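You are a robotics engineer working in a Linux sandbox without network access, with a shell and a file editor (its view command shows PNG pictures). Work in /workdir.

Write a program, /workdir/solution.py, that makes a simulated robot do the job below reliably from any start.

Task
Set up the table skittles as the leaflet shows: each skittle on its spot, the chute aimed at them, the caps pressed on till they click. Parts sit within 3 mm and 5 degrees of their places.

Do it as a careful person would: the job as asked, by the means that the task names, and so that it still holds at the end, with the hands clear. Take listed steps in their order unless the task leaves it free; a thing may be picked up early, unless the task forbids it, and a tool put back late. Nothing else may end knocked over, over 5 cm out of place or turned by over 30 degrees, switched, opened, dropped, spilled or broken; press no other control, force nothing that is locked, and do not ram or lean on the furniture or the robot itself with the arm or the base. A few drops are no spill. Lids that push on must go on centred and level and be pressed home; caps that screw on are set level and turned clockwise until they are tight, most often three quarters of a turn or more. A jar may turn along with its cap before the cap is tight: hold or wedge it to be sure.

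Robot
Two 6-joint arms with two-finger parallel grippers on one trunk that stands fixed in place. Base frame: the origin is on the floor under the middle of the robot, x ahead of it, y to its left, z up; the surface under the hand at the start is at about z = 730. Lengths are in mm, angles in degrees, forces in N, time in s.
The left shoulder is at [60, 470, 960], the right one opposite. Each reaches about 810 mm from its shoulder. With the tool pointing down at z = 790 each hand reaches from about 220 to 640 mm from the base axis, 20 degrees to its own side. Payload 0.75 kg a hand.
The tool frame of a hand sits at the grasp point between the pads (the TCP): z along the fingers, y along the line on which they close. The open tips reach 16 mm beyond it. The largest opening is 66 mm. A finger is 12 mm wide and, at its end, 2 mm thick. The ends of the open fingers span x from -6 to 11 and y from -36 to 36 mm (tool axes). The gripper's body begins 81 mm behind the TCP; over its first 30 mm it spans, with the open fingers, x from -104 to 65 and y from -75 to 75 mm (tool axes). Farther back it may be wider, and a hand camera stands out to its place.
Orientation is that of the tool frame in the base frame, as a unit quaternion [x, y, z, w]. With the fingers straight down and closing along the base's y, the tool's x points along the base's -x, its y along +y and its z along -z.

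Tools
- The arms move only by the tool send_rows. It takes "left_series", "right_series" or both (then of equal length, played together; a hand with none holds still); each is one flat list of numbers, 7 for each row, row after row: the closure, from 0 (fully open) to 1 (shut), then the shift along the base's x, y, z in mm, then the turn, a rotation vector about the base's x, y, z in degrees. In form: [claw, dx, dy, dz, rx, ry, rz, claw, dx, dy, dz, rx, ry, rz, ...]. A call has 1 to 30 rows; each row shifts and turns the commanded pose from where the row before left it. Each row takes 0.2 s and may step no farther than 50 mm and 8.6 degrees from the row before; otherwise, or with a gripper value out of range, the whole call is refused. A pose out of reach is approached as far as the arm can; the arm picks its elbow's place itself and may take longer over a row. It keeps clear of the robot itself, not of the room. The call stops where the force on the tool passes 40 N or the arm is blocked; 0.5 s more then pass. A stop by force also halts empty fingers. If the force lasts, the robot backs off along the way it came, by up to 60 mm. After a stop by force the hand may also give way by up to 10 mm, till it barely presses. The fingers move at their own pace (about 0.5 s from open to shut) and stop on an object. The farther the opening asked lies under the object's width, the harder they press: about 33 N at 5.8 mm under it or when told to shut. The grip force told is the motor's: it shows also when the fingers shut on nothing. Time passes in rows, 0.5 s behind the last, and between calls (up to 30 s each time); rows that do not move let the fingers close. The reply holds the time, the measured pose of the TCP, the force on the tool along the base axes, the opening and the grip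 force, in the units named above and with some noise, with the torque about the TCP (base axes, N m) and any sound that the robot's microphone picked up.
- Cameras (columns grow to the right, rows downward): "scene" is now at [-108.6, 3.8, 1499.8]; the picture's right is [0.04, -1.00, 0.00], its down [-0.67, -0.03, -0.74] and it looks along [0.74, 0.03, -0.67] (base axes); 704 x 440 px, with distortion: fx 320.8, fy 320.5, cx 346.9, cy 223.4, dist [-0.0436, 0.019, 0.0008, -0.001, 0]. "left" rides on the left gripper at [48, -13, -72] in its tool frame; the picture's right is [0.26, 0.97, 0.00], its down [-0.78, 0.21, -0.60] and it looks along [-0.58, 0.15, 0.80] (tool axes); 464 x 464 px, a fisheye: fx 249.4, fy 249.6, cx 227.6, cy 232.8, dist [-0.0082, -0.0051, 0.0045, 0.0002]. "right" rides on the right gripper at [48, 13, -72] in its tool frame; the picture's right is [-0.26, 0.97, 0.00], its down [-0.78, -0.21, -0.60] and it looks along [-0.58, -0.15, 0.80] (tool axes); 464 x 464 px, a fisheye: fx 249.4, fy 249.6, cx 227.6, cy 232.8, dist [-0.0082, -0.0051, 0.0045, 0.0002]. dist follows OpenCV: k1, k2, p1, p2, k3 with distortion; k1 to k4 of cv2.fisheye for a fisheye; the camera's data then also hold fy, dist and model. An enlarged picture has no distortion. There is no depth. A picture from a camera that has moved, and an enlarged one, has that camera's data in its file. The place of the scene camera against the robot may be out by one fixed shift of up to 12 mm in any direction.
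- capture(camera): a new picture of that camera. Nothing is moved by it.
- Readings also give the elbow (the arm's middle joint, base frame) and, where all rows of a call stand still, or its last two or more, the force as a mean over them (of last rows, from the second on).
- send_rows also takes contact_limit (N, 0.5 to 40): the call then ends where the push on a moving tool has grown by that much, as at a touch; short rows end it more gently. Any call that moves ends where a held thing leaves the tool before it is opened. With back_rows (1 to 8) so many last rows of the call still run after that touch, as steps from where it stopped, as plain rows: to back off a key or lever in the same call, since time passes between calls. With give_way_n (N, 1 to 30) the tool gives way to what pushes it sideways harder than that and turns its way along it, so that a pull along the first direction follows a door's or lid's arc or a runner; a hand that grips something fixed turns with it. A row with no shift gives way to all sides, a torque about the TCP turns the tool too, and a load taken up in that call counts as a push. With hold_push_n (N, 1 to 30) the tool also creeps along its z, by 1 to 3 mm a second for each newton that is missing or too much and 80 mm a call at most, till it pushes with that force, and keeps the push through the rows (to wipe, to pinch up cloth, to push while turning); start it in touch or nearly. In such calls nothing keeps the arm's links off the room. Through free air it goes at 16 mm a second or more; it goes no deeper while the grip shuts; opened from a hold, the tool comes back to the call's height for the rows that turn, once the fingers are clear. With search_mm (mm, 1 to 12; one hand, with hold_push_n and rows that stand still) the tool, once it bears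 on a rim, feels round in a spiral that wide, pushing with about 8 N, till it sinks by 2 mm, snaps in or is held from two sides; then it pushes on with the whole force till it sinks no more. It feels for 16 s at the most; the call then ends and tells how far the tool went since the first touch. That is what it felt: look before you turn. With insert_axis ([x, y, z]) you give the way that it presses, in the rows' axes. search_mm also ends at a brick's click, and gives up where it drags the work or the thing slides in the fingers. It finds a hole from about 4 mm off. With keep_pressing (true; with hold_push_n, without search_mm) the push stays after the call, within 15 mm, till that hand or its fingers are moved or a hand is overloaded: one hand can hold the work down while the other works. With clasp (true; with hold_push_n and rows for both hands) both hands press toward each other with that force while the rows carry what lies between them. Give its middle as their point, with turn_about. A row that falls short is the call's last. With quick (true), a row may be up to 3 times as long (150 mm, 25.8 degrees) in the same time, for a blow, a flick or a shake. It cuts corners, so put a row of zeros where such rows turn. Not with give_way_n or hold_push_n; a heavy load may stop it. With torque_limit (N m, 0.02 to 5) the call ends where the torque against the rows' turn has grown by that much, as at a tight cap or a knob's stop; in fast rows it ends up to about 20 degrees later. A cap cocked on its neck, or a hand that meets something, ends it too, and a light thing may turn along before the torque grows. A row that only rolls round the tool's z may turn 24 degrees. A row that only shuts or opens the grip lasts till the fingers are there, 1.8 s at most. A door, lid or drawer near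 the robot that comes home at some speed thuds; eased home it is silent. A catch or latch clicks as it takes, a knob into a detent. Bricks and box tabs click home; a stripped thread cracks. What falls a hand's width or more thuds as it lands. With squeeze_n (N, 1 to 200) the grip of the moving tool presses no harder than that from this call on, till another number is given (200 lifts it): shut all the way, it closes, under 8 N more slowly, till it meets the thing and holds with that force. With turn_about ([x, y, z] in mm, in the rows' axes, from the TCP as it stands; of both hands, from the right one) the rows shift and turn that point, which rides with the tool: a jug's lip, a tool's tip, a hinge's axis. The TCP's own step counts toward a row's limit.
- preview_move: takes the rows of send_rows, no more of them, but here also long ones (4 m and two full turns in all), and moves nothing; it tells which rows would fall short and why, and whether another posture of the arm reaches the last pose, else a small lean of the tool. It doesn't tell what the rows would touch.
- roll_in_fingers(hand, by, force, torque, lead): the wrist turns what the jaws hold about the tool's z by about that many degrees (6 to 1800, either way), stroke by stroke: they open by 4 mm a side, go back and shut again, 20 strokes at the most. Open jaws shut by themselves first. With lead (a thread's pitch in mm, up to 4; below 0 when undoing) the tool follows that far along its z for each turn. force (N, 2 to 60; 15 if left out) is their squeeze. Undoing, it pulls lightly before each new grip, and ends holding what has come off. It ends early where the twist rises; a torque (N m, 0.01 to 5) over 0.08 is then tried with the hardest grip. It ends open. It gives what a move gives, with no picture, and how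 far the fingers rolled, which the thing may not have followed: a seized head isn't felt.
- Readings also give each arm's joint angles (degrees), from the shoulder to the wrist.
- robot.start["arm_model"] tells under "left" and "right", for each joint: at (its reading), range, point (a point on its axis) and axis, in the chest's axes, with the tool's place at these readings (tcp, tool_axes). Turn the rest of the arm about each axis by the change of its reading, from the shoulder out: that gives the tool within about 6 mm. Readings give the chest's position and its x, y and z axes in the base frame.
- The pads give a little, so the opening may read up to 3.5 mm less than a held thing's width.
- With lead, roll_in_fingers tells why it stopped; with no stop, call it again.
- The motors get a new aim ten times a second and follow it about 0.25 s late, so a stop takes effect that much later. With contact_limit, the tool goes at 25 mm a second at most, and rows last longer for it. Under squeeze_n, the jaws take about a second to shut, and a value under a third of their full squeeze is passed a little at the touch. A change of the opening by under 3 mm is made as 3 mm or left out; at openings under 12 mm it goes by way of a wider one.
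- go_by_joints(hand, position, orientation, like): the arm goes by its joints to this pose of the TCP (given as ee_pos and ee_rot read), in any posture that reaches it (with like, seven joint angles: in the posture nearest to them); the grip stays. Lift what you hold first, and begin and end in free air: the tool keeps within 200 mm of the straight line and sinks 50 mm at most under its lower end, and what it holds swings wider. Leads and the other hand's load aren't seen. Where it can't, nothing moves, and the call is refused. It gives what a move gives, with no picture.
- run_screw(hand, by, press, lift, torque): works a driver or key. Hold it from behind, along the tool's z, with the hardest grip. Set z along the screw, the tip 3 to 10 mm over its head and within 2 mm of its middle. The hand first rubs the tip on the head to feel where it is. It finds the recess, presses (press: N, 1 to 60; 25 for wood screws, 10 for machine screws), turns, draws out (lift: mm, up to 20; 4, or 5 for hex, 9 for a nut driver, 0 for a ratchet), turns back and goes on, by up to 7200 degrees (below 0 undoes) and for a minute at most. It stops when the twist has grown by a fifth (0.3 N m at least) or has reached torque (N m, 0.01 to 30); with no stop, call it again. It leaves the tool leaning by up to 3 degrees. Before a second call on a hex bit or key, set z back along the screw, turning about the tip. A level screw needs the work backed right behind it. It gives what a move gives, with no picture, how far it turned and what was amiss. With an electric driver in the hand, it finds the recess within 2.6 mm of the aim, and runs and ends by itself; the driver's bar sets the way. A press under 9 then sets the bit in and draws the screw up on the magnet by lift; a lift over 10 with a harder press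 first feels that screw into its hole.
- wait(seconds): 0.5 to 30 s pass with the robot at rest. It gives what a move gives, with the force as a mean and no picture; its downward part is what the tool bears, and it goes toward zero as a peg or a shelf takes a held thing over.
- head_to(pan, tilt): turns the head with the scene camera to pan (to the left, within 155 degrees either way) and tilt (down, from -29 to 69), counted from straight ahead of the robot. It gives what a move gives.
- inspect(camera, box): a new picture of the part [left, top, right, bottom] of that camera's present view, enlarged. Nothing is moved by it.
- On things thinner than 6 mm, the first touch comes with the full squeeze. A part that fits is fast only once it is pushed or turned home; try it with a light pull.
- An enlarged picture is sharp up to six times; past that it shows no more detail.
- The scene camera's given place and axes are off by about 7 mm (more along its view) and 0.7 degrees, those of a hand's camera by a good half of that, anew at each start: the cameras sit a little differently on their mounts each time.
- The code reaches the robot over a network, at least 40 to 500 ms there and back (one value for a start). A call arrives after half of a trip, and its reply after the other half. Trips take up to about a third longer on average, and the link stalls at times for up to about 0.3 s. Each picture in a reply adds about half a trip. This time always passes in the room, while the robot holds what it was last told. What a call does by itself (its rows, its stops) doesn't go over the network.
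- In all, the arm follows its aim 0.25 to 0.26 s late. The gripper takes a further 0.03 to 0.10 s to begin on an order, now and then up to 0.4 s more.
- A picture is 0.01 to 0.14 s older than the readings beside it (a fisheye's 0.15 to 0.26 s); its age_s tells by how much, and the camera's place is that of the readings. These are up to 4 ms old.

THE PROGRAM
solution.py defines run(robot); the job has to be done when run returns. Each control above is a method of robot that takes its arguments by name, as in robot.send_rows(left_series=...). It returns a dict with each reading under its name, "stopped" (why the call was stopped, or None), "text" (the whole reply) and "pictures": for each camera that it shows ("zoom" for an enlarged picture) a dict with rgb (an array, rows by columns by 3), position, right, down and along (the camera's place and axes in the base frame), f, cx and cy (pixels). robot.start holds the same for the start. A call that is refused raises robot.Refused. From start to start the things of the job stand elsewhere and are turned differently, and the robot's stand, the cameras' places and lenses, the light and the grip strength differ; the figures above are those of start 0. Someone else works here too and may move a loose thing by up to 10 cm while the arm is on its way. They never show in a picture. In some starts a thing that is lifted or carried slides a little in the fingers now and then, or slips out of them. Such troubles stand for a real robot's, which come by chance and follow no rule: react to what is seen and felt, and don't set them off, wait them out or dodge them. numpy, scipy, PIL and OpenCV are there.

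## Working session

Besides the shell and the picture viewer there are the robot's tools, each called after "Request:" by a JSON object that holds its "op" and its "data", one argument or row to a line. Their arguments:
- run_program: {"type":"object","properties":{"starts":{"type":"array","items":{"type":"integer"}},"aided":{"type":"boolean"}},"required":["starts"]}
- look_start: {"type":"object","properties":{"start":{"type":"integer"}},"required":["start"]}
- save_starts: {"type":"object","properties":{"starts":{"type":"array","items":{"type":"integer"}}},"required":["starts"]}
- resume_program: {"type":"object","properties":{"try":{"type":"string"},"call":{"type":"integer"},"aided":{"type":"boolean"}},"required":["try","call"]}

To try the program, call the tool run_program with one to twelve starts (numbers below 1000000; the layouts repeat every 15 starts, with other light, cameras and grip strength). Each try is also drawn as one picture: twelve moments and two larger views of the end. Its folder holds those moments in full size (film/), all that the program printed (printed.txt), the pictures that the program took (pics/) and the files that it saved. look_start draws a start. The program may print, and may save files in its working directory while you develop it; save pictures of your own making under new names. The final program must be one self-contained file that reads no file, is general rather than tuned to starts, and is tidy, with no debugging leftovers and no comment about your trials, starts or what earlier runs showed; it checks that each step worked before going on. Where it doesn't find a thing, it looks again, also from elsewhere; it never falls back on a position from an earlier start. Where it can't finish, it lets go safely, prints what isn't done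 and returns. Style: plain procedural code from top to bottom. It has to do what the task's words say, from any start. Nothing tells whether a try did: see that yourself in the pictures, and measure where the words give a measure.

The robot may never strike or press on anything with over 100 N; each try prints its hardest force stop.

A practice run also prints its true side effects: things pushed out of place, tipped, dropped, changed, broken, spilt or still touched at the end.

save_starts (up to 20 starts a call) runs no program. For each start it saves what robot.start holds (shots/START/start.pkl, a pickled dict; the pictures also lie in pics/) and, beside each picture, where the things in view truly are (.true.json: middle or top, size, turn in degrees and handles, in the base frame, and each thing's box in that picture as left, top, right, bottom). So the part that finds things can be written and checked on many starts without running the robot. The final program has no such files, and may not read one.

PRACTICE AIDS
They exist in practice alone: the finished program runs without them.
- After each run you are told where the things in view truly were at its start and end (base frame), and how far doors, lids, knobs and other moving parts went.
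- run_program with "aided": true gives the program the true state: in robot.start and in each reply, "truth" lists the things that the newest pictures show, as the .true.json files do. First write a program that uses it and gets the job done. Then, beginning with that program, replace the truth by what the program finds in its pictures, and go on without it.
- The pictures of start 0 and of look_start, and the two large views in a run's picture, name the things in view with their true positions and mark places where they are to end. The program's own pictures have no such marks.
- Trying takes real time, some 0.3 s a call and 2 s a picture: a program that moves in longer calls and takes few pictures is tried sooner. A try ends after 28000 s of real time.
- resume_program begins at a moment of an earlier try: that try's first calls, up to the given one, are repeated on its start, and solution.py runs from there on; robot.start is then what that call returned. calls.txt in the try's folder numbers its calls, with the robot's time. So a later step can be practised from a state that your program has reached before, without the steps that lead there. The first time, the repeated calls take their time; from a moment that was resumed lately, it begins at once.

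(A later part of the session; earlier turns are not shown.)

```bash
cd /workdir && cat src/p3_vision.py src/p4_arm.py
```

```text
# ---------------------------------------------------------------- pictures

GLARE = 246


def view_of(picture, gains=1.0):
    axes = np.array([picture['right'], picture['down'], picture['along']]).T
    view = {key: picture.get(key) for key in ('f', 'cx', 'cy', 'dist', 'model')}
    view['fy'] = picture.get('fy', picture['f'])
    view['T'] = frame(picture['position'], Rotation.from_matrix(axes).as_matrix())
    rgb = cv2.GaussianBlur(picture['rgb'].astype(np.float32), (0, 0), 0.6)
    view['rgb'] = np.where(rgb > GLARE, rgb, np.minimum(rgb * np.float32(gains), GLARE))
    return view


def balance(greys, tint):
    """The gains that undo a camera's colour cast, from samples of the robot's grey and the tint that this should have."""
    logs = np.log(greys + 6)
    return np.exp(np.clip(tint - np.median(logs - logs[:, 1:2], 0), -0.2, 0.2))


def pixels(view, points):
    """Where points given in the camera's frame show in the picture."""
    x, y, z = points[..., 0], points[..., 1], points[..., 2]
    k = view['dist']
    if view['model'] == 'fisheye':
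        r = np.hypot(x, y) + 1e-9
        t = np.arctan2(r, z)
        t2 = t * t
        scale = t * (1 + t2 * (k[0] + t2 * (k[1] + t2 * (k[2] + t2 * k[3])))) / r
    else:
        scale = 1 / np.maximum(z, 1e-3)
        if view['model'] == 'radial':
            r2 = np.minimum((x * x + y * y) * scale ** 2, 4)
            scale = scale * (1 + r2 * (k[0] + r2 * (k[1] + r2 * k[4])))
    return np.stack([x * scale * view['f'] + view['cx'], y * scale * view['fy'] + view['cy']], -1)


def in_view(view, points, margin=5):
    uv = pixels(view, points)
    size = np.array(view['rgb'].shape[1::-1])
    inside = ((uv > margin) & (uv < size - 1 - margin)).all(-1)
    return inside & (norm(uv - size / 2) < 0.56 * size[0]) if view['model'] == 'fisheye' else inside


def sample(image, uv):
    flat = uv.reshape(-1, 2).astype(np.float32)
    grid = np.vstack([flat, np.zeros((1024 - len(flat) % 1024, 2), np.float32)]).reshape(-1, 1024, 2)
    values = cv2.remap(image, grid, None, cv2.INTER_LINEAR)
    return values.reshape((-1,) + image.shape[2:])[:len(flat)].reshape(uv.shape[:-1] + image.shape[2:])


def likeness(rgb, colour, near=False):
    """From 0 to 1, how well colours fit a class. Where glare cuts off red or green, they may truly be stronger."""
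    logs, glare = np.log(rgb + 6), np.float32(0.25) * (rgb > GLARE)
    bounds = BOUNDS[np.asarray(colour, int)]
    red, blue, bright = logs[..., 0] - logs[..., 1], logs[..., 2] - logs[..., 1], rgb.max(-1)
    fit, gloss = 1.0, near * bounds[..., 6]
    for i, (most, least, softness) in enumerate(((red + gloss + glare[..., 0], red - gloss, 0.1),
                                                 (blue + gloss, blue - gloss - glare[..., 1], 0.1), (bright, bright, 16))):
        fit = np.minimum(fit, 0.5 + np.minimum(most - bounds[..., 2 * i], bounds[..., 2 * i + 1] - least) / softness)
    return np.maximum(fit, 0)


def blocked(points, bodies, margin):
    """Which sight lines to points pass through bodies, a list of (shape, pose), all in the camera's frame."""
    hit = np.zeros(len(points), bool)
    rays = unit(points)
    for shape, T in bodies:
        middle = put(T, shape['middle'])
        near = np.flatnonzero(~hit & (norm(np.cross(rays, middle)) < shape['radius'] + margin + 1))
        if len(near):
            eye, way = inv(T)[:3, 3], points[near] @ T[:3, :3]
            for planes in shape['solids']:
                rate = way @ planes[:, :3].T + 1e-12
                t = (margin - planes[:, 3] - planes[:, :3] @ eye) / rate
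                hit[near] |= np.where(rate < 0, t, 0).max(1) < np.minimum(np.where(rate > 0, t, 1).min(1), 1)
    return hit


def outline(shape, T):
    """The edge samples that a camera sees of a shape at T: point, tangent, outward direction and two colours."""
    eye = inv(T)[:3, 3]
    edges, cones = shape['edges'], shape['cones']
    to_eye = unit(eye - edges[:, :3])
    first, second = (edges[:, 9:12] * to_eye).sum(1), (edges[:, 12:15] * to_eye).sum(1)
    shows = (np.maximum(first, second) > 0.03) & ((np.minimum(first, second) < 0.02) | (edges[:, 17] > 0))
    parts = [edges[shows][:, [*range(9), 15, 16]]]
    d = eye - cones[:, :3]
    r, z, outward, upward = cones[:, 3:7].T
    cosine = (r - upward * (d[:, 2] - z) / np.maximum(outward, 1e-6)) / (norm(d[:, :2]) + 1e-9)
    for sign in (-1, 1):
        angle = np.arctan2(d[:, 1], d[:, 0]) + sign * np.arccos(np.clip(cosine, -1, 1))
        radial = np.c_[np.cos(angle), np.sin(angle), 0 * angle]
        P = cones[:, :3] + radial * r[:, None] + UP * z[:, None]
        tangent = UP * outward[:, None] - radial * upward[:, None]
        normal = radial * outward[:, None] + UP * upward[:, None]
        parts.append(np.c_[P, tangent, normal, cones[:, 7:]][abs(cosine) < 0.98])
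    E = np.vstack(parts)
    lifted = put(T, E[:, :3] + 0.2 * E[:, 6:9]) * 0.997
    return E[~blocked(lifted, [(shape, T)], 0)]


def across(E, T):
    """For edge samples, the points in the camera's frame and the outward directions across the sight lines."""
    P = put(T, E[:, :3])
    normal = unit(np.cross(P, E[:, 3:6] @ T[:3, :3].T))
    return P, normal * np.where((normal * (E[:, 6:9] @ T[:3, :3].T)).sum(1) < 0, -1, 1)[:, None]


def contrast(a, b):
    return norm(a - b) / (a.max(-1) + b.max(-1) + 30)


def edge_steps(view, E, P, normal, span):
    """The three likeliest colour steps across each edge sample: offsets (pixels) and weights."""
    ray = unit(P)
    s = np.arange(-span - 4, span + 5)
    sideways = np.cross(normal, ray)[:, None, None] * np.array([-1.2, 0, 1.2])[:, None, None]
    lines = ray[:, None, None] + (normal[:, None, None] * s[:, None] + sideways) / view['f']
    rgb = sample(view['rgb'], pixels(view, lines)).mean(1)
    slope = norm(rgb[:, 2:] - rgb[:, :-2])[:, 2:-2]
    before, at, after = slope[:, :-2], slope[:, 1:-1], slope[:, 2:]
    inside, outside = rgb[:, 2:-6], rgb[:, 6:-2]
    strength = np.clip(at / (inside.max(-1) + outside.max(-1) + 30) * 12 - 0.25, 0, 1)
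    weight = (at >= before) * (at > after) * strength * in_view(view, lines[:, 1, 4:-4], 3)
    near = view['model'] == 'fisheye'
    for colours, wanted in ((rgb[:, 2 - near:-6], E[:, 9:10]), (rgb[:, 6:near - 2], E[:, 10:11])):
        like = likeness(colours, wanted, near)
        weight = weight * np.maximum(like[:, near:], like[:, :weight.shape[1]])
    offset = s[4:-4] + np.clip((after - before) / (2 * (2 * at - before - after) + 1e-6), -0.5, 0.5)
    best = np.argsort(-weight * np.exp(-0.5 * (offset / span) ** 2), 1)[:, :3]
    return np.take_along_axis(offset, best, 1), np.take_along_axis(weight, best, 1)


def track(view, shape, T0, prior, others, reach):
    """Fits a shape to a view, in the camera's frame, from the pose T0 with the covariance `prior`.

    Edges are sought up to `reach` mm away. Gives the pose, the part of the outline that is in sight, the share
    of that which was found, and what the picture tells of the pose as an information matrix.
    """
    T, firmness = T0.copy(), np.linalg.inv(prior)
    widest = max(reach * view['f'] / norm(put(T, shape['middle'])), 3)
    for span in [*np.geomspace(widest, 3, 2 + int(np.log2(widest / 3))).round(), 3]:
        E = outline(shape, T)
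        P, normal = across(E, T)
        seen = in_view(view, P) & ~blocked(P - 2.5 * unit(P), others, 0.7)
        if seen.sum() < 6:
            return {'T': T0, 'sight': 0.0, 'share': 0.0, 'count': 0.0, 'info': np.zeros((6, 6))}
        X, normal = E[seen, :3], normal[seen]
        offset, weight = edge_steps(view, E[seen], P[seen], normal, int(span))
        for sigma in span * np.array([0.6, 0.4, 0.28]):
            P = put(T, X)
            gain = view['f'] / norm(P)
            error = offset - ((normal * P).sum(1) * gain)[:, None]
            belief = weight * np.exp(-0.5 * (error / sigma) ** 2)
            total = belief.sum(1)
            residual, trust = (belief * error).sum(1) / (total + 1e-9), total / (total + 0.15)
            n = normal @ T[:3, :3]
            J = np.c_[n, np.cross(X, n)] * gain[:, None]
            weighted = J.T * (trust / sigma ** 2) * 0.2
            info = weighted @ J
            T = T @ twist(np.linalg.solve(info + firmness, weighted @ residual - firmness @ untwist(inv(T0) @ T)))
    count = np.minimum(trust / 0.7, 1).sum()
    return {'T': T, 'sight': seen.mean(), 'share': count / len(X), 'count': count, 'info': info}


def fit(view, shape, T, sigmas, others, reach, pivot=None):
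    """Like track, with all poses in the base frame. The sigmas act in its axes, about the shape's middle."""
    to_camera = inv(view['T'])
    about = inv(T) @ frame(put(T, shape['middle']) if pivot is None else pivot)
    others = [(other, to_camera @ pose) for other, pose in others]
    found = track(view, shape, to_camera @ T, spread(sigmas, about), others, reach)
    return {**found, 'T': view['T'] @ found['T']}


def sweep(view, shape, poses, width, taken=None):
    """A quick score from 0 to 1 for many like poses: do the colours change across the outline, `width` mm each way?"""
    poses = inv(view['T']) @ poses
    T = poses[len(poses) // 2]
    E = outline(shape, T)
    E = E[::1 + len(E) // 90]
    out = width * across(E, T)[1] @ T[:3, :3]
    inner, outer = (pixels(view, put(poses, E[:, :3] + a * out)) for a in (-1, 1))
    a, b = sample(view['rgb'], inner), sample(view['rgb'], outer)
    near = view['model'] == 'fisheye'
    score = likeness(a, E[:, 9], near) * likeness(b, E[:, 10], near) * np.minimum(6 * contrast(a, b), 1)
    if taken is not None:
        score = np.where(sample(taken, inner) > 0, 0.25, score)
    return score.mean(1)


def silhouettes(view, bodies):
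    mask = np.zeros(view['rgb'].shape[:2], np.uint8)
    for shape, T in bodies:
        for corners in shape['corners']:
            uv = np.clip(pixels(view, put(inv(view['T']) @ T, corners)), -3000, 3000)
            cv2.fillConvexPoly(mask, cv2.convexHull(uv.round().astype(np.int32)), 1)
    return mask


# ---------------------------------------------------------------- the arm

UPPER_ARM, FOREARM, HAND = np.array([60.0, 0, 300]), 300.0, 199.7
FLANGE = rot(1, np.pi / 2)
LIMITS = np.array([(-171, -29, 23, -171, 14, -172), (171, 69.6, 171, 171, 123, 172)]) * DEG
SLACK = np.array([0.08, 1.05, 0.3, 0.05, 0.1, 0.05]) * DEG  # the lead that overcomes each joint's friction
SAG = np.array([0, 1.1, 0.3, 0, 0, 0]) * DEG
STIFFNESS = np.array([300, 300, 400, 180, 180, 180]) * 1000.0  # N mm per radian
PARKING = {hand: frame((300, 480 * side, 1050), DOWN) for hand, side in SIDE.items()}


def shoulder(hand):
    return np.array([60.0, 470.0 * SIDE[hand], 960.0])


def forward(hand, q):
    """The tool's pose, as the robot reads it, at the joint angles q."""
    R = rot(2, q[..., 0]) @ rot(1, q[..., 1])
    p = shoulder(hand) + R @ UPPER_ARM
    R = R @ rot(1, q[..., 2] - np.pi / 2)
    p = p + R[..., 0] * FOREARM
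    R = R @ rot(0, q[..., 3]) @ rot(1, q[..., 4]) @ rot(0, q[..., 5])
    return frame(p + R[..., 0] * HAND, R @ FLANGE)


def backward(hand, T):
    """The joint angles for read poses of the tool; the arm is stretched where they are out of reach."""
    wrist = T[..., :3, 3] - T[..., :3, 2] * HAND - shoulder(hand)
    waist, out, upper = np.arctan2(wrist[..., 1], wrist[..., 0]), norm(wrist[..., :2]), norm(UPPER_ARM)
    cosine = (upper ** 2 + norm(wrist) ** 2 - FOREARM ** 2) / (2 * upper * norm(wrist))
    first = np.arctan2(out, wrist[..., 2]) - np.arccos(np.clip(cosine, -1, 1))
    second = np.arctan2(out - upper * np.sin(first), wrist[..., 2] - upper * np.cos(first))
    lift = first - np.arctan2(UPPER_ARM[0], UPPER_ARM[2])
    M = np.swapaxes(rot(2, waist) @ rot(1, second - np.pi / 2), -1, -2) @ T[..., :3, :3] @ FLANGE.T
    return np.stack([waist, lift, second - lift, np.arctan2(M[..., 1, 0], -M[..., 2, 0]),
                     np.arccos(np.clip(M[..., 0, 0], -1, 1)), np.arctan2(M[..., 0, 1], M[..., 0, 2])], -1)


def tool_pose(arm, q):
    """Where the tool truly is at the joint readings q."""
    return arm['base'] @ forward(arm['hand'], q + arm['offsets']) @ arm['tool']


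def joints_for(arm, T):
    return backward(arm['hand'], inv(arm['base']) @ T @ inv(arm['tool'])) - arm['offsets']


def leeway(arm, q):
    """How far the joints are from their nearest limit."""
    return np.minimum(q - LIMITS[0], LIMITS[1] - q - np.maximum(arm['offsets'], 0)).min(-1)


def reachable(arm, q):
    return leeway(arm, q) > 0


def read_pose(reply, hand):
    return frame(reply[hand + '_ee_pos'], Rotation.from_quat(reply[hand + '_ee_rot']).as_matrix())


def take_reading(arm, reply):
    hand = arm['hand']
    arm['q'] = backward(hand, read_pose(reply, hand))
    arm['opening'], arm['force'] = reply[hand + '_opening'], np.array(reply[hand + '_wrist_force'])


def see_fingers(view, arm):
    """The true place of a hand's camera comes from the picture that shows the open fingers best."""
    fingers, prior = fingers_shape(arm['opening']), spread((3, 3, 3, 0.4, 0.4, 0.4), arm['given'])
    for shift in lattice(*[(-5, 0, 5)] * 3):
        found = track(view, fingers, inv(arm['given']) @ frame(shift), prior, [], 6)
        if found['share'] > arm['sure']:
            arm.update(mount=inv(found['T']), sure=found['share'])


def new_arm(start, hand):
    view = view_of(start['pictures'][hand])
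    given = inv(read_pose(start, hand)) @ view['T']
    arm = {'hand': hand, 'given': given, 'mount': given, 'sure': 0.0, 'base': np.eye(4), 'offsets': np.zeros(6),
           'tool': np.eye(4), 'claw': 0.0, 'load': None, 'snapped': False}
    take_reading(arm, start)
    fingers = silhouettes(view, [(fingers_shape(arm['opening']), read_pose(start, hand))])
    arm['gains'] = balance(view['rgb'][fingers > 0], (0.06, 0, -0.07))
    see_fingers(view_of(start['pictures'][hand], arm['gains']), arm)
    return arm


def anchor(robot, arm):
    """Parks the arm by its joints, after which its aim is known."""
    hand, T = arm['hand'], PARKING[arm['hand']]
    q = backward(hand, T)
    take_reading(arm, robot.go_by_joints(hand=hand, position=T[:3, 3].tolist(), like=np.insert(q / DEG, 2, 0).tolist(),
                                         orientation=Rotation.from_matrix(T[:3, :3]).as_quat().tolist()))
    arm.update(aim=T, goal=arm['q'], way=np.zeros(6))


def gap(A, B):
    """The shift and the turn, in base axes, from one pose to another."""
    return np.r_[B[:3, 3] - A[:3, 3], untwist(B @ inv(A))[3:]]


def play(robot, arm, aims):
    """Sends the arm's aim through these joint angles, and listens for a cap's snap."""
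    hand = arm['hand']
    poses, rows = [arm['aim'], *forward(hand, np.array(aims) - SAG)], []
    for A, B in zip(poses, poses[1:]):
        step = gap(A, B) / [1, 1, 1, DEG, DEG, DEG]
        parts = int(max(norm(step[:3]) / 49, norm(step[3:]) / 8.4)) + 1
        rows += [[arm['claw'], *(step / parts)]] * parts
    for i in range(0, len(rows), 30):
        reply = robot.send_rows(**{hand + '_series': np.ravel(rows[i:i + 30]).tolist()})
        take_reading(arm, reply)
        arm['snapped'] |= any(word in line for line in reply['text'].split('\n') if line.startswith('heard')
                              for word in ('snap', 'click'))
        if reply['stopped'] or 'out of reach' in reply['text']:
            arm.update(aim=read_pose(reply, hand), goal=arm['q'], way=np.zeros(6))
            raise Trouble(f"the {hand} arm was stopped: {reply['stopped'] or 'out of reach'}")
    arm['aim'] = poses[-1]


def glide(robot, arm, path):
    """Moves through joint angles, with each joint's aim ahead by its slack in the way that it last went."""
    aims = []
    for goal in path:
        change = goal - arm['goal']
        length = norm(forward(arm['hand'], goal)[:3, 3] - forward(arm['hand'], arm['goal'])[:3, 3])
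        count = int(max(length / (15 if arm['load'] else 32), abs(change).sum() / (8 * DEG))) + 1
        for k in range(count):
            arm['way'] = np.clip(arm['way'] + change / count / (0.15 * DEG), -1, 1)
            aims.append(arm['goal'] + change * (k + 1) / count + arm['way'] * SLACK)
        arm['goal'] = goal
    play(robot, arm, aims + aims[-1:])


def bear(robot, arm, T, push):
    """Holds the tool at T, with the soft joints' aim so far ahead that it pushes with about this force."""
    q = arm['goal'] = joints_for(arm, T)
    levers = (tool_pose(arm, q + 1e-4 * np.eye(6))[:, :3, 3] - T[:3, 3]) / 1e-4
    play(robot, arm, [q + arm['way'] * SLACK + levers @ push / STIFFNESS] * 2)


def column(arm, T, height):
    """Joint angles from T straight up, in growing steps, as far as the arm reaches."""
    rises = np.array([0, 2.5, 6, 11, 18, 28, 42, 60, 80, 105, 130, 160, 190, 220])
    q = joints_for(arm, shifted(T, np.outer([*rises[rises < height - 1], height], UP)))
    if not reachable(arm, q[0]):
        raise Trouble(f"the {arm['hand']} arm cannot reach there")
    return list(q[np.logical_and.accumulate(reachable(arm, q))])


def lower(robot, arm, T, height, approach=(), learn=0.5):
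    """Comes straight down to T from this height, and learns from how far the arm falls short."""
    down = column(arm, T, height)[::-1]
    glide(robot, arm, [*approach, down[0], *down])
    miss = gap(*forward(arm['hand'], np.array([arm['goal'], arm['q']])))
    if norm(miss[:3]) > 24 or norm(miss[3:]) > 6 * DEG:
        raise Trouble(f"the {arm['hand']} arm does not follow")
    arm['aim'] = frame(arm['aim'][:3, 3] + learn * miss[:3], (twist(learn * miss) @ arm['aim'])[:3, :3])


def rise(robot, arm, height):
    glide(robot, arm, column(arm, tool_pose(arm, arm['goal']), height)[1:] or [arm['goal']])


def set_fingers(robot, arm, opening):
    arm['claw'] = 1 - opening / 66
    play(robot, arm, [backward(arm['hand'], arm['aim']) + SAG] * 2)


def look(robot, arm):
    """A view from the hand's camera, and the fingers that stand in it."""
    view = view_of(robot.capture(camera=arm['hand'])['pictures'][arm['hand']], arm['gains'])
    T = tool_pose(arm, arm['q'])
    return {**view, 'T': T @ arm['mount']}, (fingers_shape(arm['opening']), T)
```

```bash
cd /workdir && cat src/p8_skills.py src/p9_main.py
```

```text
# ---------------------------------------------------------------- picking and placing

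SPIRAL = [1.2 * np.sqrt(i) * np.array([np.cos(2.4 * i), np.sin(2.4 * i), 0]) for i in (0, *range(10))]
BEARING = 5.0  # the upward force, in N, that tells of a touch
STROKE = 20.0  # the joints come to rest alike only after a way down this long


def clearance(arm, kind, T, tool):
    """How far the tool must rise for its finger tips to be above a part at T."""
    return put(T, np.vstack(KINDS[kind]['shape']['corners']))[:, 2].max() - put(tool, moving_points(arm))[:, 2].min() + 3


def see_load(view, fingers, arm):
    """Measures how the held part sits in the fingers: as it was gripped, unless the picture tells of a slide."""
    load, tool = arm['load'], fingers[1]
    if arm['opening'] < 6:
        raise Trouble(f"the {load['kind']} has slipped out of the fingers")
    shape, to_camera = KINDS[load['kind']]['shape'], inv(view['T']) @ tool

    def follow(held, doubt):
        pinch = inv(held) @ PINCH
        prior = spread(doubt * np.array([1, 0.5, 1, 1.2, 1.2, 0.8]), pinch)
        if 'skittle' in load['kind']:  # its head follows the closing fingers while its foot stays
            prior = prior / 4 + spread((0.3, 0.3, 0.3, 2, 2, 2), frame(R=pinch[:3, :3]))
        found = track(view, shape, to_camera @ held, prior, [(fingers[0], to_camera)], 5)
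        change = untwist(inv(to_camera @ held) @ found['T'])
        return {**found, 'T': inv(to_camera) @ found['T'], 'surprise': change @ np.linalg.solve(prior, change)}

    found = follow(load['gripped'], load['doubt'])
    slid = load['doubt'] > 1 or found['surprise'] > 12
    if found['surprise'] > 12:
        found = follow(found['T'], 3)
    if found['share'] < (0.5 if load['kind'] == 'cap' else 0.85):
        slides = lattice(np.arange(-15, 16, 1.5), [0], np.arange(-6, 16, 1.5))
        guesses, hidden = [], silhouettes(view, [fingers])
        for angle in np.arange(-39, 40, 3) * DEG:
            poses = PINCH @ frame(slides, rot(1, angle)) @ inv(PINCH) @ load['gripped']
            scores = sweep(view, shape, tool @ poses, 1, hidden)
            guesses.append((scores.max(), poses[scores.argmax()]))
        other = follow(max(guesses, key=lambda guess: guess[0])[1], 3)
        if other['share'] > found['share'] + 0.08 and other['count'] > 1.15 * found['count']:
            found, slid = other, True
    load['seen'] = found['share'] > 0.4
    if load['seen']:
        load.update(held=found['T'], doubt=1, gripped=found['T'] if slid else load['gripped'])


def load_pose(arm):
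    return tool_pose(arm, arm['q']) @ arm['load']['held']


def holding(arm, to, height):
    """The tool pose at which the held part is this high above the pose `to`."""
    return shifted(to, height * UP) @ inv(arm['load']['held'])


def load_astray(arm, to):
    return astray(arm['load']['kind'], load_pose(arm), to)


def below_load(arm, to):
    """The pose `to`, shifted sideways to lie right under the held part."""
    return shifted(to, (load_pose(arm) - to)[:3, 3] * [1, 1, 0])


def still_fits(arm, to, space):
    """Whether the hand can bring its load to the pose `to`, however that has slid in the fingers."""
    load = arm['load']
    slide = untwist(inv(PINCH) @ load['held'] @ load['hold'] @ PINCH)
    if norm(slide[:3]) < 4 and norm(slide[3:]) < 5 * DEG and reachable(arm, joints_for(arm, holding(arm, to, -3))):
        return load['seen']
    return load['seen'] and np.isfinite(hand_cost(arm, holding(arm, to, 2)[None], load['jaws']['hand'], space)[0])


def rivals(world, part):
    """Other poses of a loose part that look much like its own from afar."""
    about, T = KINDS[part['kind']], part['T']
    if part['kind'] == 'cap' and not part['slot']:
        poses = frame(ground_under(world, middle_of(part)), rot(2, np.arange(0, 360, 20) * DEG))
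        return [poses[0] @ about['rests'][0], *poses @ about['rests'][1]]
    return [] if about['round'] else list(T @ frame(lattice(np.arange(-105.0, 106, 14), [0], [0])))


def sight_part(view, world, part, T, others, reach):
    """A part's pose as a hand's camera sees it, if that is about T."""
    kind, shape = part['kind'], KINDS[part['kind']]['shape']
    found, *fits = [fit(view, shape, guess, (5, 5, 0.7, 0.3, 0.3, 3), others, reach) for guess in (T, *rivals(world, {**part, 'T': T}))]
    best = max([found, *fits], key=lambda other: other['share'] - 0.04 * (other is not found) - (other['sight'] < 0.5 * found['sight']))
    if best['share'] < 0.62 or not shows_colour(view, shape, best['T'], others):
        refute(world, part)
        search_close(view, world, others[-1], middle_of(part))
        raise Trouble(f'the {kind} is not where it was seen')
    if norm((best['T'] - T)[:3, 3]) > 14 or best['T'][:3, 2] @ T[:3, 2] < np.cos(15 * DEG):
        part.update(T=settled(world, kind, best['T']), hidden=True)
        raise Trouble(f'the {kind} lies otherwise than it seemed')
    return best['T']


def home_in(robot, arm, world, part, start, opening):
    """Brings the open fingers to just over a part, steering by the hand's camera.

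    Gives the part's pose as this hand sees it, and how high above the tool pose for it the hand is.
    """
    T, grip, arm['claw'] = part['T'], inv(part['T']) @ start, 1 - opening / 66
    clear = clearance(arm, part['kind'], T, start) + 3
    travel(robot, arm, shifted(start, (clear + 22) * UP), space_of(world))
    for reach in (11, 5):
        view, fingers = look(robot, arm)
        T = sight_part(view, world, part, T, [*bodies(world, part), fingers], reach)
        if reach == 11:
            lower(robot, arm, shifted(T @ grip, clear * UP), STROKE)
    for _ in range(4):
        if norm((tool_pose(arm, arm['q']) - T @ grip)[:2, 3]) < 3:
            break
        lower(robot, arm, shifted(T @ grip, clear * UP), STROKE)
    return T, clear


def pick(robot, world, part, leg):
    """Grips a part and lifts it."""
    arm, kind, jaws = leg['arm'], part['kind'], jaws_for(part['kind'], leg['hold'])
    T, clear = home_in(robot, arm, world, part, leg['start'], leg['opening'])
    tool = T @ inv(part['T']) @ leg['start']
    for attempt in range(5):
        lower(robot, arm, tool, STROKE if attempt else clear, learn=0.4)
        miss = (tool_pose(arm, arm['q']) - tool)[:3, 3]
        if miss[2] > 4 and arm['force'][2] > 2 * BEARING:
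            raise Trouble(f'the fingers do not get round the {kind}')
        if norm(miss * [1, 1, 0.8]) < 1.8 + 0.3 * attempt:
            break
    part.update(hidden=False, slot=None)
    set_fingers(robot, arm, 0)
    if not jaws['width'] - 9 < arm['opening'] < jaws['width'] + 6:
        raise Trouble(f'the grip missed the {kind}')
    miss = untwist(inv(tool_pose(arm, arm['q']) @ PINCH) @ tool @ PINCH) * [1, 0, 1, 0, 1, 0]
    held = PINCH @ twist(miss) @ inv(PINCH) @ inv(leg['hold'])
    doubt = 3 if abs(tool[2, 1]) > 0.2 or fallen(part) else 1
    arm['load'] = {'kind': kind, 'jaws': jaws, 'hold': leg['hold'], 'held': held, 'gripped': held, 'doubt': doubt,
                   'origin': tool @ inv(leg['hold'])}
    rise(robot, arm, 20)
    see_load(*look(robot, arm), arm)


def poise(robot, arm, to, height):
    """Brings the held part to rest this high above `to`, coming down anew till it is right over that."""
    for attempt in range(7):
        lower(robot, arm, holding(arm, to, height), STROKE)
        side, above = load_astray(arm, to)
        if max(side, abs(above - height) / 2) < 0.75 + 0.15 * attempt:
            break


def sink(robot, arm, to, height):
    """Lets the held part on down to this height above `to`, or till it bears on something."""
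    for extra in (0, 2, 4, 6):
        T = holding(arm, to, height - extra)
        lower(robot, arm, T, max((tool_pose(arm, arm['goal']) - T)[2, 3], 0), learn=0)
        if load_astray(arm, to)[1] < height + 1.5 or arm['force'][2] > BEARING:
            break


def see_place(robot, arm, world, part, to):
    """Looks at the held part and at the board; gives the pose `to` on the board as this hand must aim at it."""
    view, fingers = look(robot, arm)
    see_load(view, fingers, arm)
    others = [*bodies(world, part)[1:], fingers, (KINDS[part['kind']]['shape'], load_pose(arm))]
    found = fit(view, BOARD, world['board'], (4, 4, 1.5, 0.5, 0.5, 1), others, 8, to[:3, 3])
    if found['share'] < 0.45 and found['sight'] > 0.03:
        raise Trouble('the board is not where it was seen')
    return found['T'] @ inv(world['board']) @ to


def line_up(robot, arm, world, part, to, aim, height, offset=np.zeros(3)):
    """Poises the held part over its slot till the camera shows it there."""
    for attempt in range(4):
        poise(robot, arm, shifted(aim, offset), height)
        aim = see_place(robot, arm, world, part, to)
        if load_astray(arm, shifted(aim, offset))[0] < 1.0 + 0.25 * attempt:
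            break
    return aim


def stand(robot, arm, world, part, to, aim):
    """Sets the held part on its spot."""
    for attempt in range(4):
        aim = line_up(robot, arm, world, part, to, aim, 3)
        sink(robot, arm, aim, 0)
        if load_astray(arm, aim)[0] < 1.3 + 0.2 * attempt:
            break
    return aim


def thread(robot, arm, world, part, to, aim, entry):
    """Lowers the held part on its pins. Where it stands on their tips, it tries beside that, in a spiral."""
    for offset in SPIRAL:
        aim = line_up(robot, arm, world, part, to, aim, entry + 3.5, offset)
        sink(robot, arm, shifted(aim, offset), entry - 8)
        aim = see_place(robot, arm, world, part, to)
        above, stalls = load_astray(arm, aim)[1], 0
        while above < entry - 4.5:
            if part['kind'] == 'cap' or above < 2.2 + 0.5 * stalls:
                return aim
            if stalls > 2:
                raise Trouble(f"the {part['kind']} jams on its pins")
            sink(robot, arm, aim if stalls % 2 else below_load(arm, aim), max(above - 16, -0.5))
            aim = see_place(robot, arm, world, part, to)
            stalls += load_astray(arm, aim)[1] > above - 2.5
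            above = load_astray(arm, aim)[1]
    raise Trouble(f"the {part['kind']} does not find its pins")


def press_home(robot, arm, T):
    """Presses a cap at T with the tips of the shut fingers, harder step by step, till it snaps."""
    R = tool_pose(arm, arm['goal'])[:3, :3]
    tip = (PAD + np.clip(-20 * R[2, 0], -4, 4), 0, 16)
    tool = frame(put(T, KINDS['cap']['shape']['high'] * UP), R) @ inv(frame(tip))
    set_fingers(robot, arm, 0)
    arm['load'] = {'kind': 'cap', 'held': inv(tool) @ T}
    try:
        poise(robot, arm, T, 7)
        sink(robot, arm, T, 0)
        T, idle, push = below_load(arm, T), arm['force'], np.zeros(3)
        for force in np.arange(6, 50, 3.5):
            if arm['snapped'] or arm['force'][2] > 34:
                break
            push = np.r_[push[:2] + 0.3 * (arm['force'] - idle)[:2], -force]
            bear(robot, arm, holding(arm, T, load_astray(arm, T)[1] - 1.5), push)
        bear(robot, arm, holding(arm, T, load_astray(arm, T)[1]), np.zeros(3))
    finally:
        arm['load'] = None
    rise(robot, arm, 25)
    if not arm['snapped']:
        raise Trouble('the cap does not click')


def press_again(robot, arms, world, part):
    """Returns to a cap that sits on its pin but has not clicked."""
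    space, holds = space_of(world, part), KINDS['cap']['grips']
    arm = arms[min(arms, key=lambda hand: norm(middle_of(part) - shoulder(hand)))]
    costs, poses = options(arm, 'cap', part['T'], holds, space)
    start = poses[(costs + 3 * poses[:, 2, 2] + world['variety'] * np.random.random(len(holds))).argmin()]
    press_home(robot, arm, home_in(robot, arm, world, part, start, 32)[0])


def release(robot, arm, to):
    kind = arm['load']['kind']
    set_fingers(robot, arm, arm['load']['jaws']['opening'])
    arm['load'] = None
    rise(robot, arm, clearance(arm, kind, to, tool_pose(arm, arm['goal'])) + 10)


def set_down(robot, arm, part, to, space):
    """Sets the held part down on bare ground, which rights it if it has swung too far in the fingers."""
    travel(robot, arm, holding(arm, to, 25), space)
    see_load(*look(robot, arm), arm)
    if not still_fits(arm, to, space):
        arm['load']['held'] = inv(arm['load']['hold'])
    try:
        lower(robot, arm, holding(arm, to, 7), STROKE)
        sink(robot, arm, to, 0)
    finally:
        part['T'] = below_load(arm, to)
        release(robot, arm, to)


def put_in(robot, arm, world, part, to, slot, space):
    """Sets the held part in its slot, lets go and checks how it sits."""
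    kind, entry = part['kind'], slot['entry']
    fits = still_fits(arm, to, space)
    if fits:
        travel(robot, arm, holding(arm, to, entry + 30), space)
        aim = see_place(robot, arm, world, part, to)
    if not fits or not still_fits(arm, aim, space):
        raise Trouble(f'the {kind} has slid in the fingers')
    lower(robot, arm, holding(arm, aim, entry + 10), STROKE)
    aim = thread(robot, arm, world, part, to, aim, entry) if entry else stand(robot, arm, world, part, to, aim)
    part['T'] = to
    release(robot, arm, aim)
    view, fingers = look(robot, arm)
    shape, shift = KINDS[kind]['shape'], aim @ inv(to)
    others = [(other, shift @ T) for other, T in bodies(world, part)] + [fingers]
    board = fit(view, BOARD, others[0][1], (3, 3, 1.5, 0.5, 0.5, 1), [*others[1:], (shape, aim)], 5, aim[:3, 3])['T']
    found = fit(view, shape, board @ inv(world['board']) @ to, (3, 3, 0.2, 0.2, 0.2, 2), [(BOARD, board), *others[1:]], 5)
    part['T'] = world['board'] @ inv(board) @ found['T']
    if found['share'] < (0.73 if entry else 0.5) or astray(kind, part['T'], to)[0] > (2.6 if entry else 1.6 + 0.3 * world['variety']):
        part['hidden'] = kind != 'cap' and found['share'] > 0.5
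        raise Trouble(f'the {kind} does not sit in its place')
    part['slot'] = slot
    if kind == 'cap' and not arm['snapped']:
        press_home(robot, arm, found['T'])


def move(robot, arms, world, part, leg, target, slot):
    """Brings a part to its slot, in several legs if need be, or out of the way if there is no target."""
    space = space_of(world, part)
    for _ in range(6):
        arm = leg['arm']
        pick(robot, world, part, leg)
        if leg['arrives']:
            return put_in(robot, arm, world, part, leg['to'], slot, space)
        set_down(robot, arm, part, leg['to'], space)
        leg = None if target is None else plan(arms, world, part, target, space)[1]
        if not leg:
            return
        if leg['arm'] is not arm:
            park(robot, arm, world)


def put_aside(robot, arm, world, part):
    """Sets a part that the hand still holds down on bare ground, or else back where it was taken."""
    kind, space, load = part['kind'], space_of(world, part), arm['load']
    rise(robot, arm, 50)
    see_load(*look(robot, arm), arm)
    spare = stations(world, kind, KINDS[kind]['rests'], space)
    for hold in (inv(load['held']), load['hold']):
        ends = [options(arm, kind, T, hold[None], space) for T in spare]
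        prices = [cost[0] + 3 * (lean(T) > 0.1) for (cost, _), T in zip(ends, spare)]
        if np.isfinite(prices).any():
            load['held'] = inv(hold)
            return set_down(robot, arm, part, ends[np.argmin(prices)][1][0] @ inv(hold), space)
    set_down(robot, arm, part, load['origin'], space)


def let_go(robot, arm):
    arm['load'] = None
    if arm['claw'] == 1 and arm['opening'] > 6:
        set_fingers(robot, arm, min(arm['opening'] + 16, 66))


# ---------------------------------------------------------------- the job

TRIES = 10


def attempt(step, robot, *arguments):
    """Runs a step, and tells whether it worked."""
    try:
        step(robot, *arguments)
    except (Trouble, robot.Refused) as trouble:
        print(trouble)
        return False
    return True


def open_slots(world):
    """The slots not yet done, in the leaflet's order: the near rail before the far one, else the far slots first."""
    def order(slot):
        place = (world['board'] @ slot['T'])[:3, 3]
        return slot['step'], place[0] if slot['kind'] == 'rail' else -min(norm(place - shoulder(hand)) for hand in SIDE)

    def done(slot):
        return occupant(world, slot) and (slot['kind'] != 'cap' or occupant(world, slot)['fast'])

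    return sorted((slot for slot in SLOTS if not done(slot)), key=order)


def fill(robot, arms, world, slot):
    """One try at a slot."""
    if occupant(world, slot):
        return press_again(robot, arms, world, occupant(world, slot))
    if world['lost'] and missing(world, world['lost']) or not wanted_for(world, slot):
        look_around(robot, arms, world, world['lost'] or slot['kind'])
    wanted, world['lost'] = wanted_for(world, slot), None
    world['taken'], leg, target = choose(arms, world, wanted)
    if not leg:
        for part, _ in wanted:
            refute(world, part)
        raise Trouble(f"no {slot['kind']} is within reach")
    move(robot, arms, world, world['taken'], leg, target, slot)


def clear_hands(robot, arms, world):
    """Whatever has gone wrong, the hands end empty and out of the way."""
    for arm in arms.values():
        for _ in range(3):
            if arm['load'] and arm['opening'] > 6 and not arm['snapped']:
                attempt(put_aside, robot, arm, world, world['taken'])
        attempt(let_go, robot, arm)
        if not attempt(park, robot, arm, world) and not attempt(park, robot, arm, world):
            attempt(anchor, robot, arm)


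def work(robot, arms, world):
    """Fills the slots one after the other, with a new survey before each try."""
    tries = world['tries']
    while True:
        slots = open_slots(world)
        railless = any(slot['kind'] == 'rail' for slot in slots)
        slots = [slot for slot in slots if tries.count(id(slot)) < TRIES and not (railless and slot['kind'] == 'cap')]
        if not slots:
            break
        slot = slots[0]
        world.update(variety=min(0.5 * tries.count(id(slot)), 1.5), taken=occupant(world, slot))
        tries.append(id(slot))
        for arm in arms.values():
            arm['snapped'] = False
        attempt(fill, robot, arms, world, slot)
        clear_hands(robot, arms, world)
        if slot['kind'] == 'cap' and world['taken'] and any(arm['snapped'] for arm in arms.values()):
            world['taken'].update(T=world['board'] @ slot['T'], slot=slot, fast=True)
        survey(robot, world)
        if world['taken'] and all(part is not world['taken'] for part in world['parts']):
            world['lost'] = world['taken']['kind']
    undone = [slot['kind'] for slot in open_slots(world)]
    print('not done: ' + ', '.join(undone) if undone else 'the skittles are set up')


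def run(robot):
    arms = {hand: new_arm(robot.start, hand) for hand in SIDE}
    try:
        for arm in arms.values():
            anchor(robot, arm)
        world = new_world(robot)
    except (Trouble, robot.Refused) as trouble:
        return print(f'nothing is set up: {trouble}')
    survey(robot, world)
    for arm in arms.values():
        for _ in range(3):
            board = world['board']
            calibrated = attempt(calibrate, robot, arm, world)
            clear_hands(robot, arms, world)
            survey(robot, world)
            if calibrated and norm(put(board, RAIL_PINS) - put(world['board'], RAIL_PINS)).max() < 2.5:
                break
        else:
            return print(f"nothing is set up: the {arm['hand']} hand's true place is not known")
    work(robot, arms, world)
```

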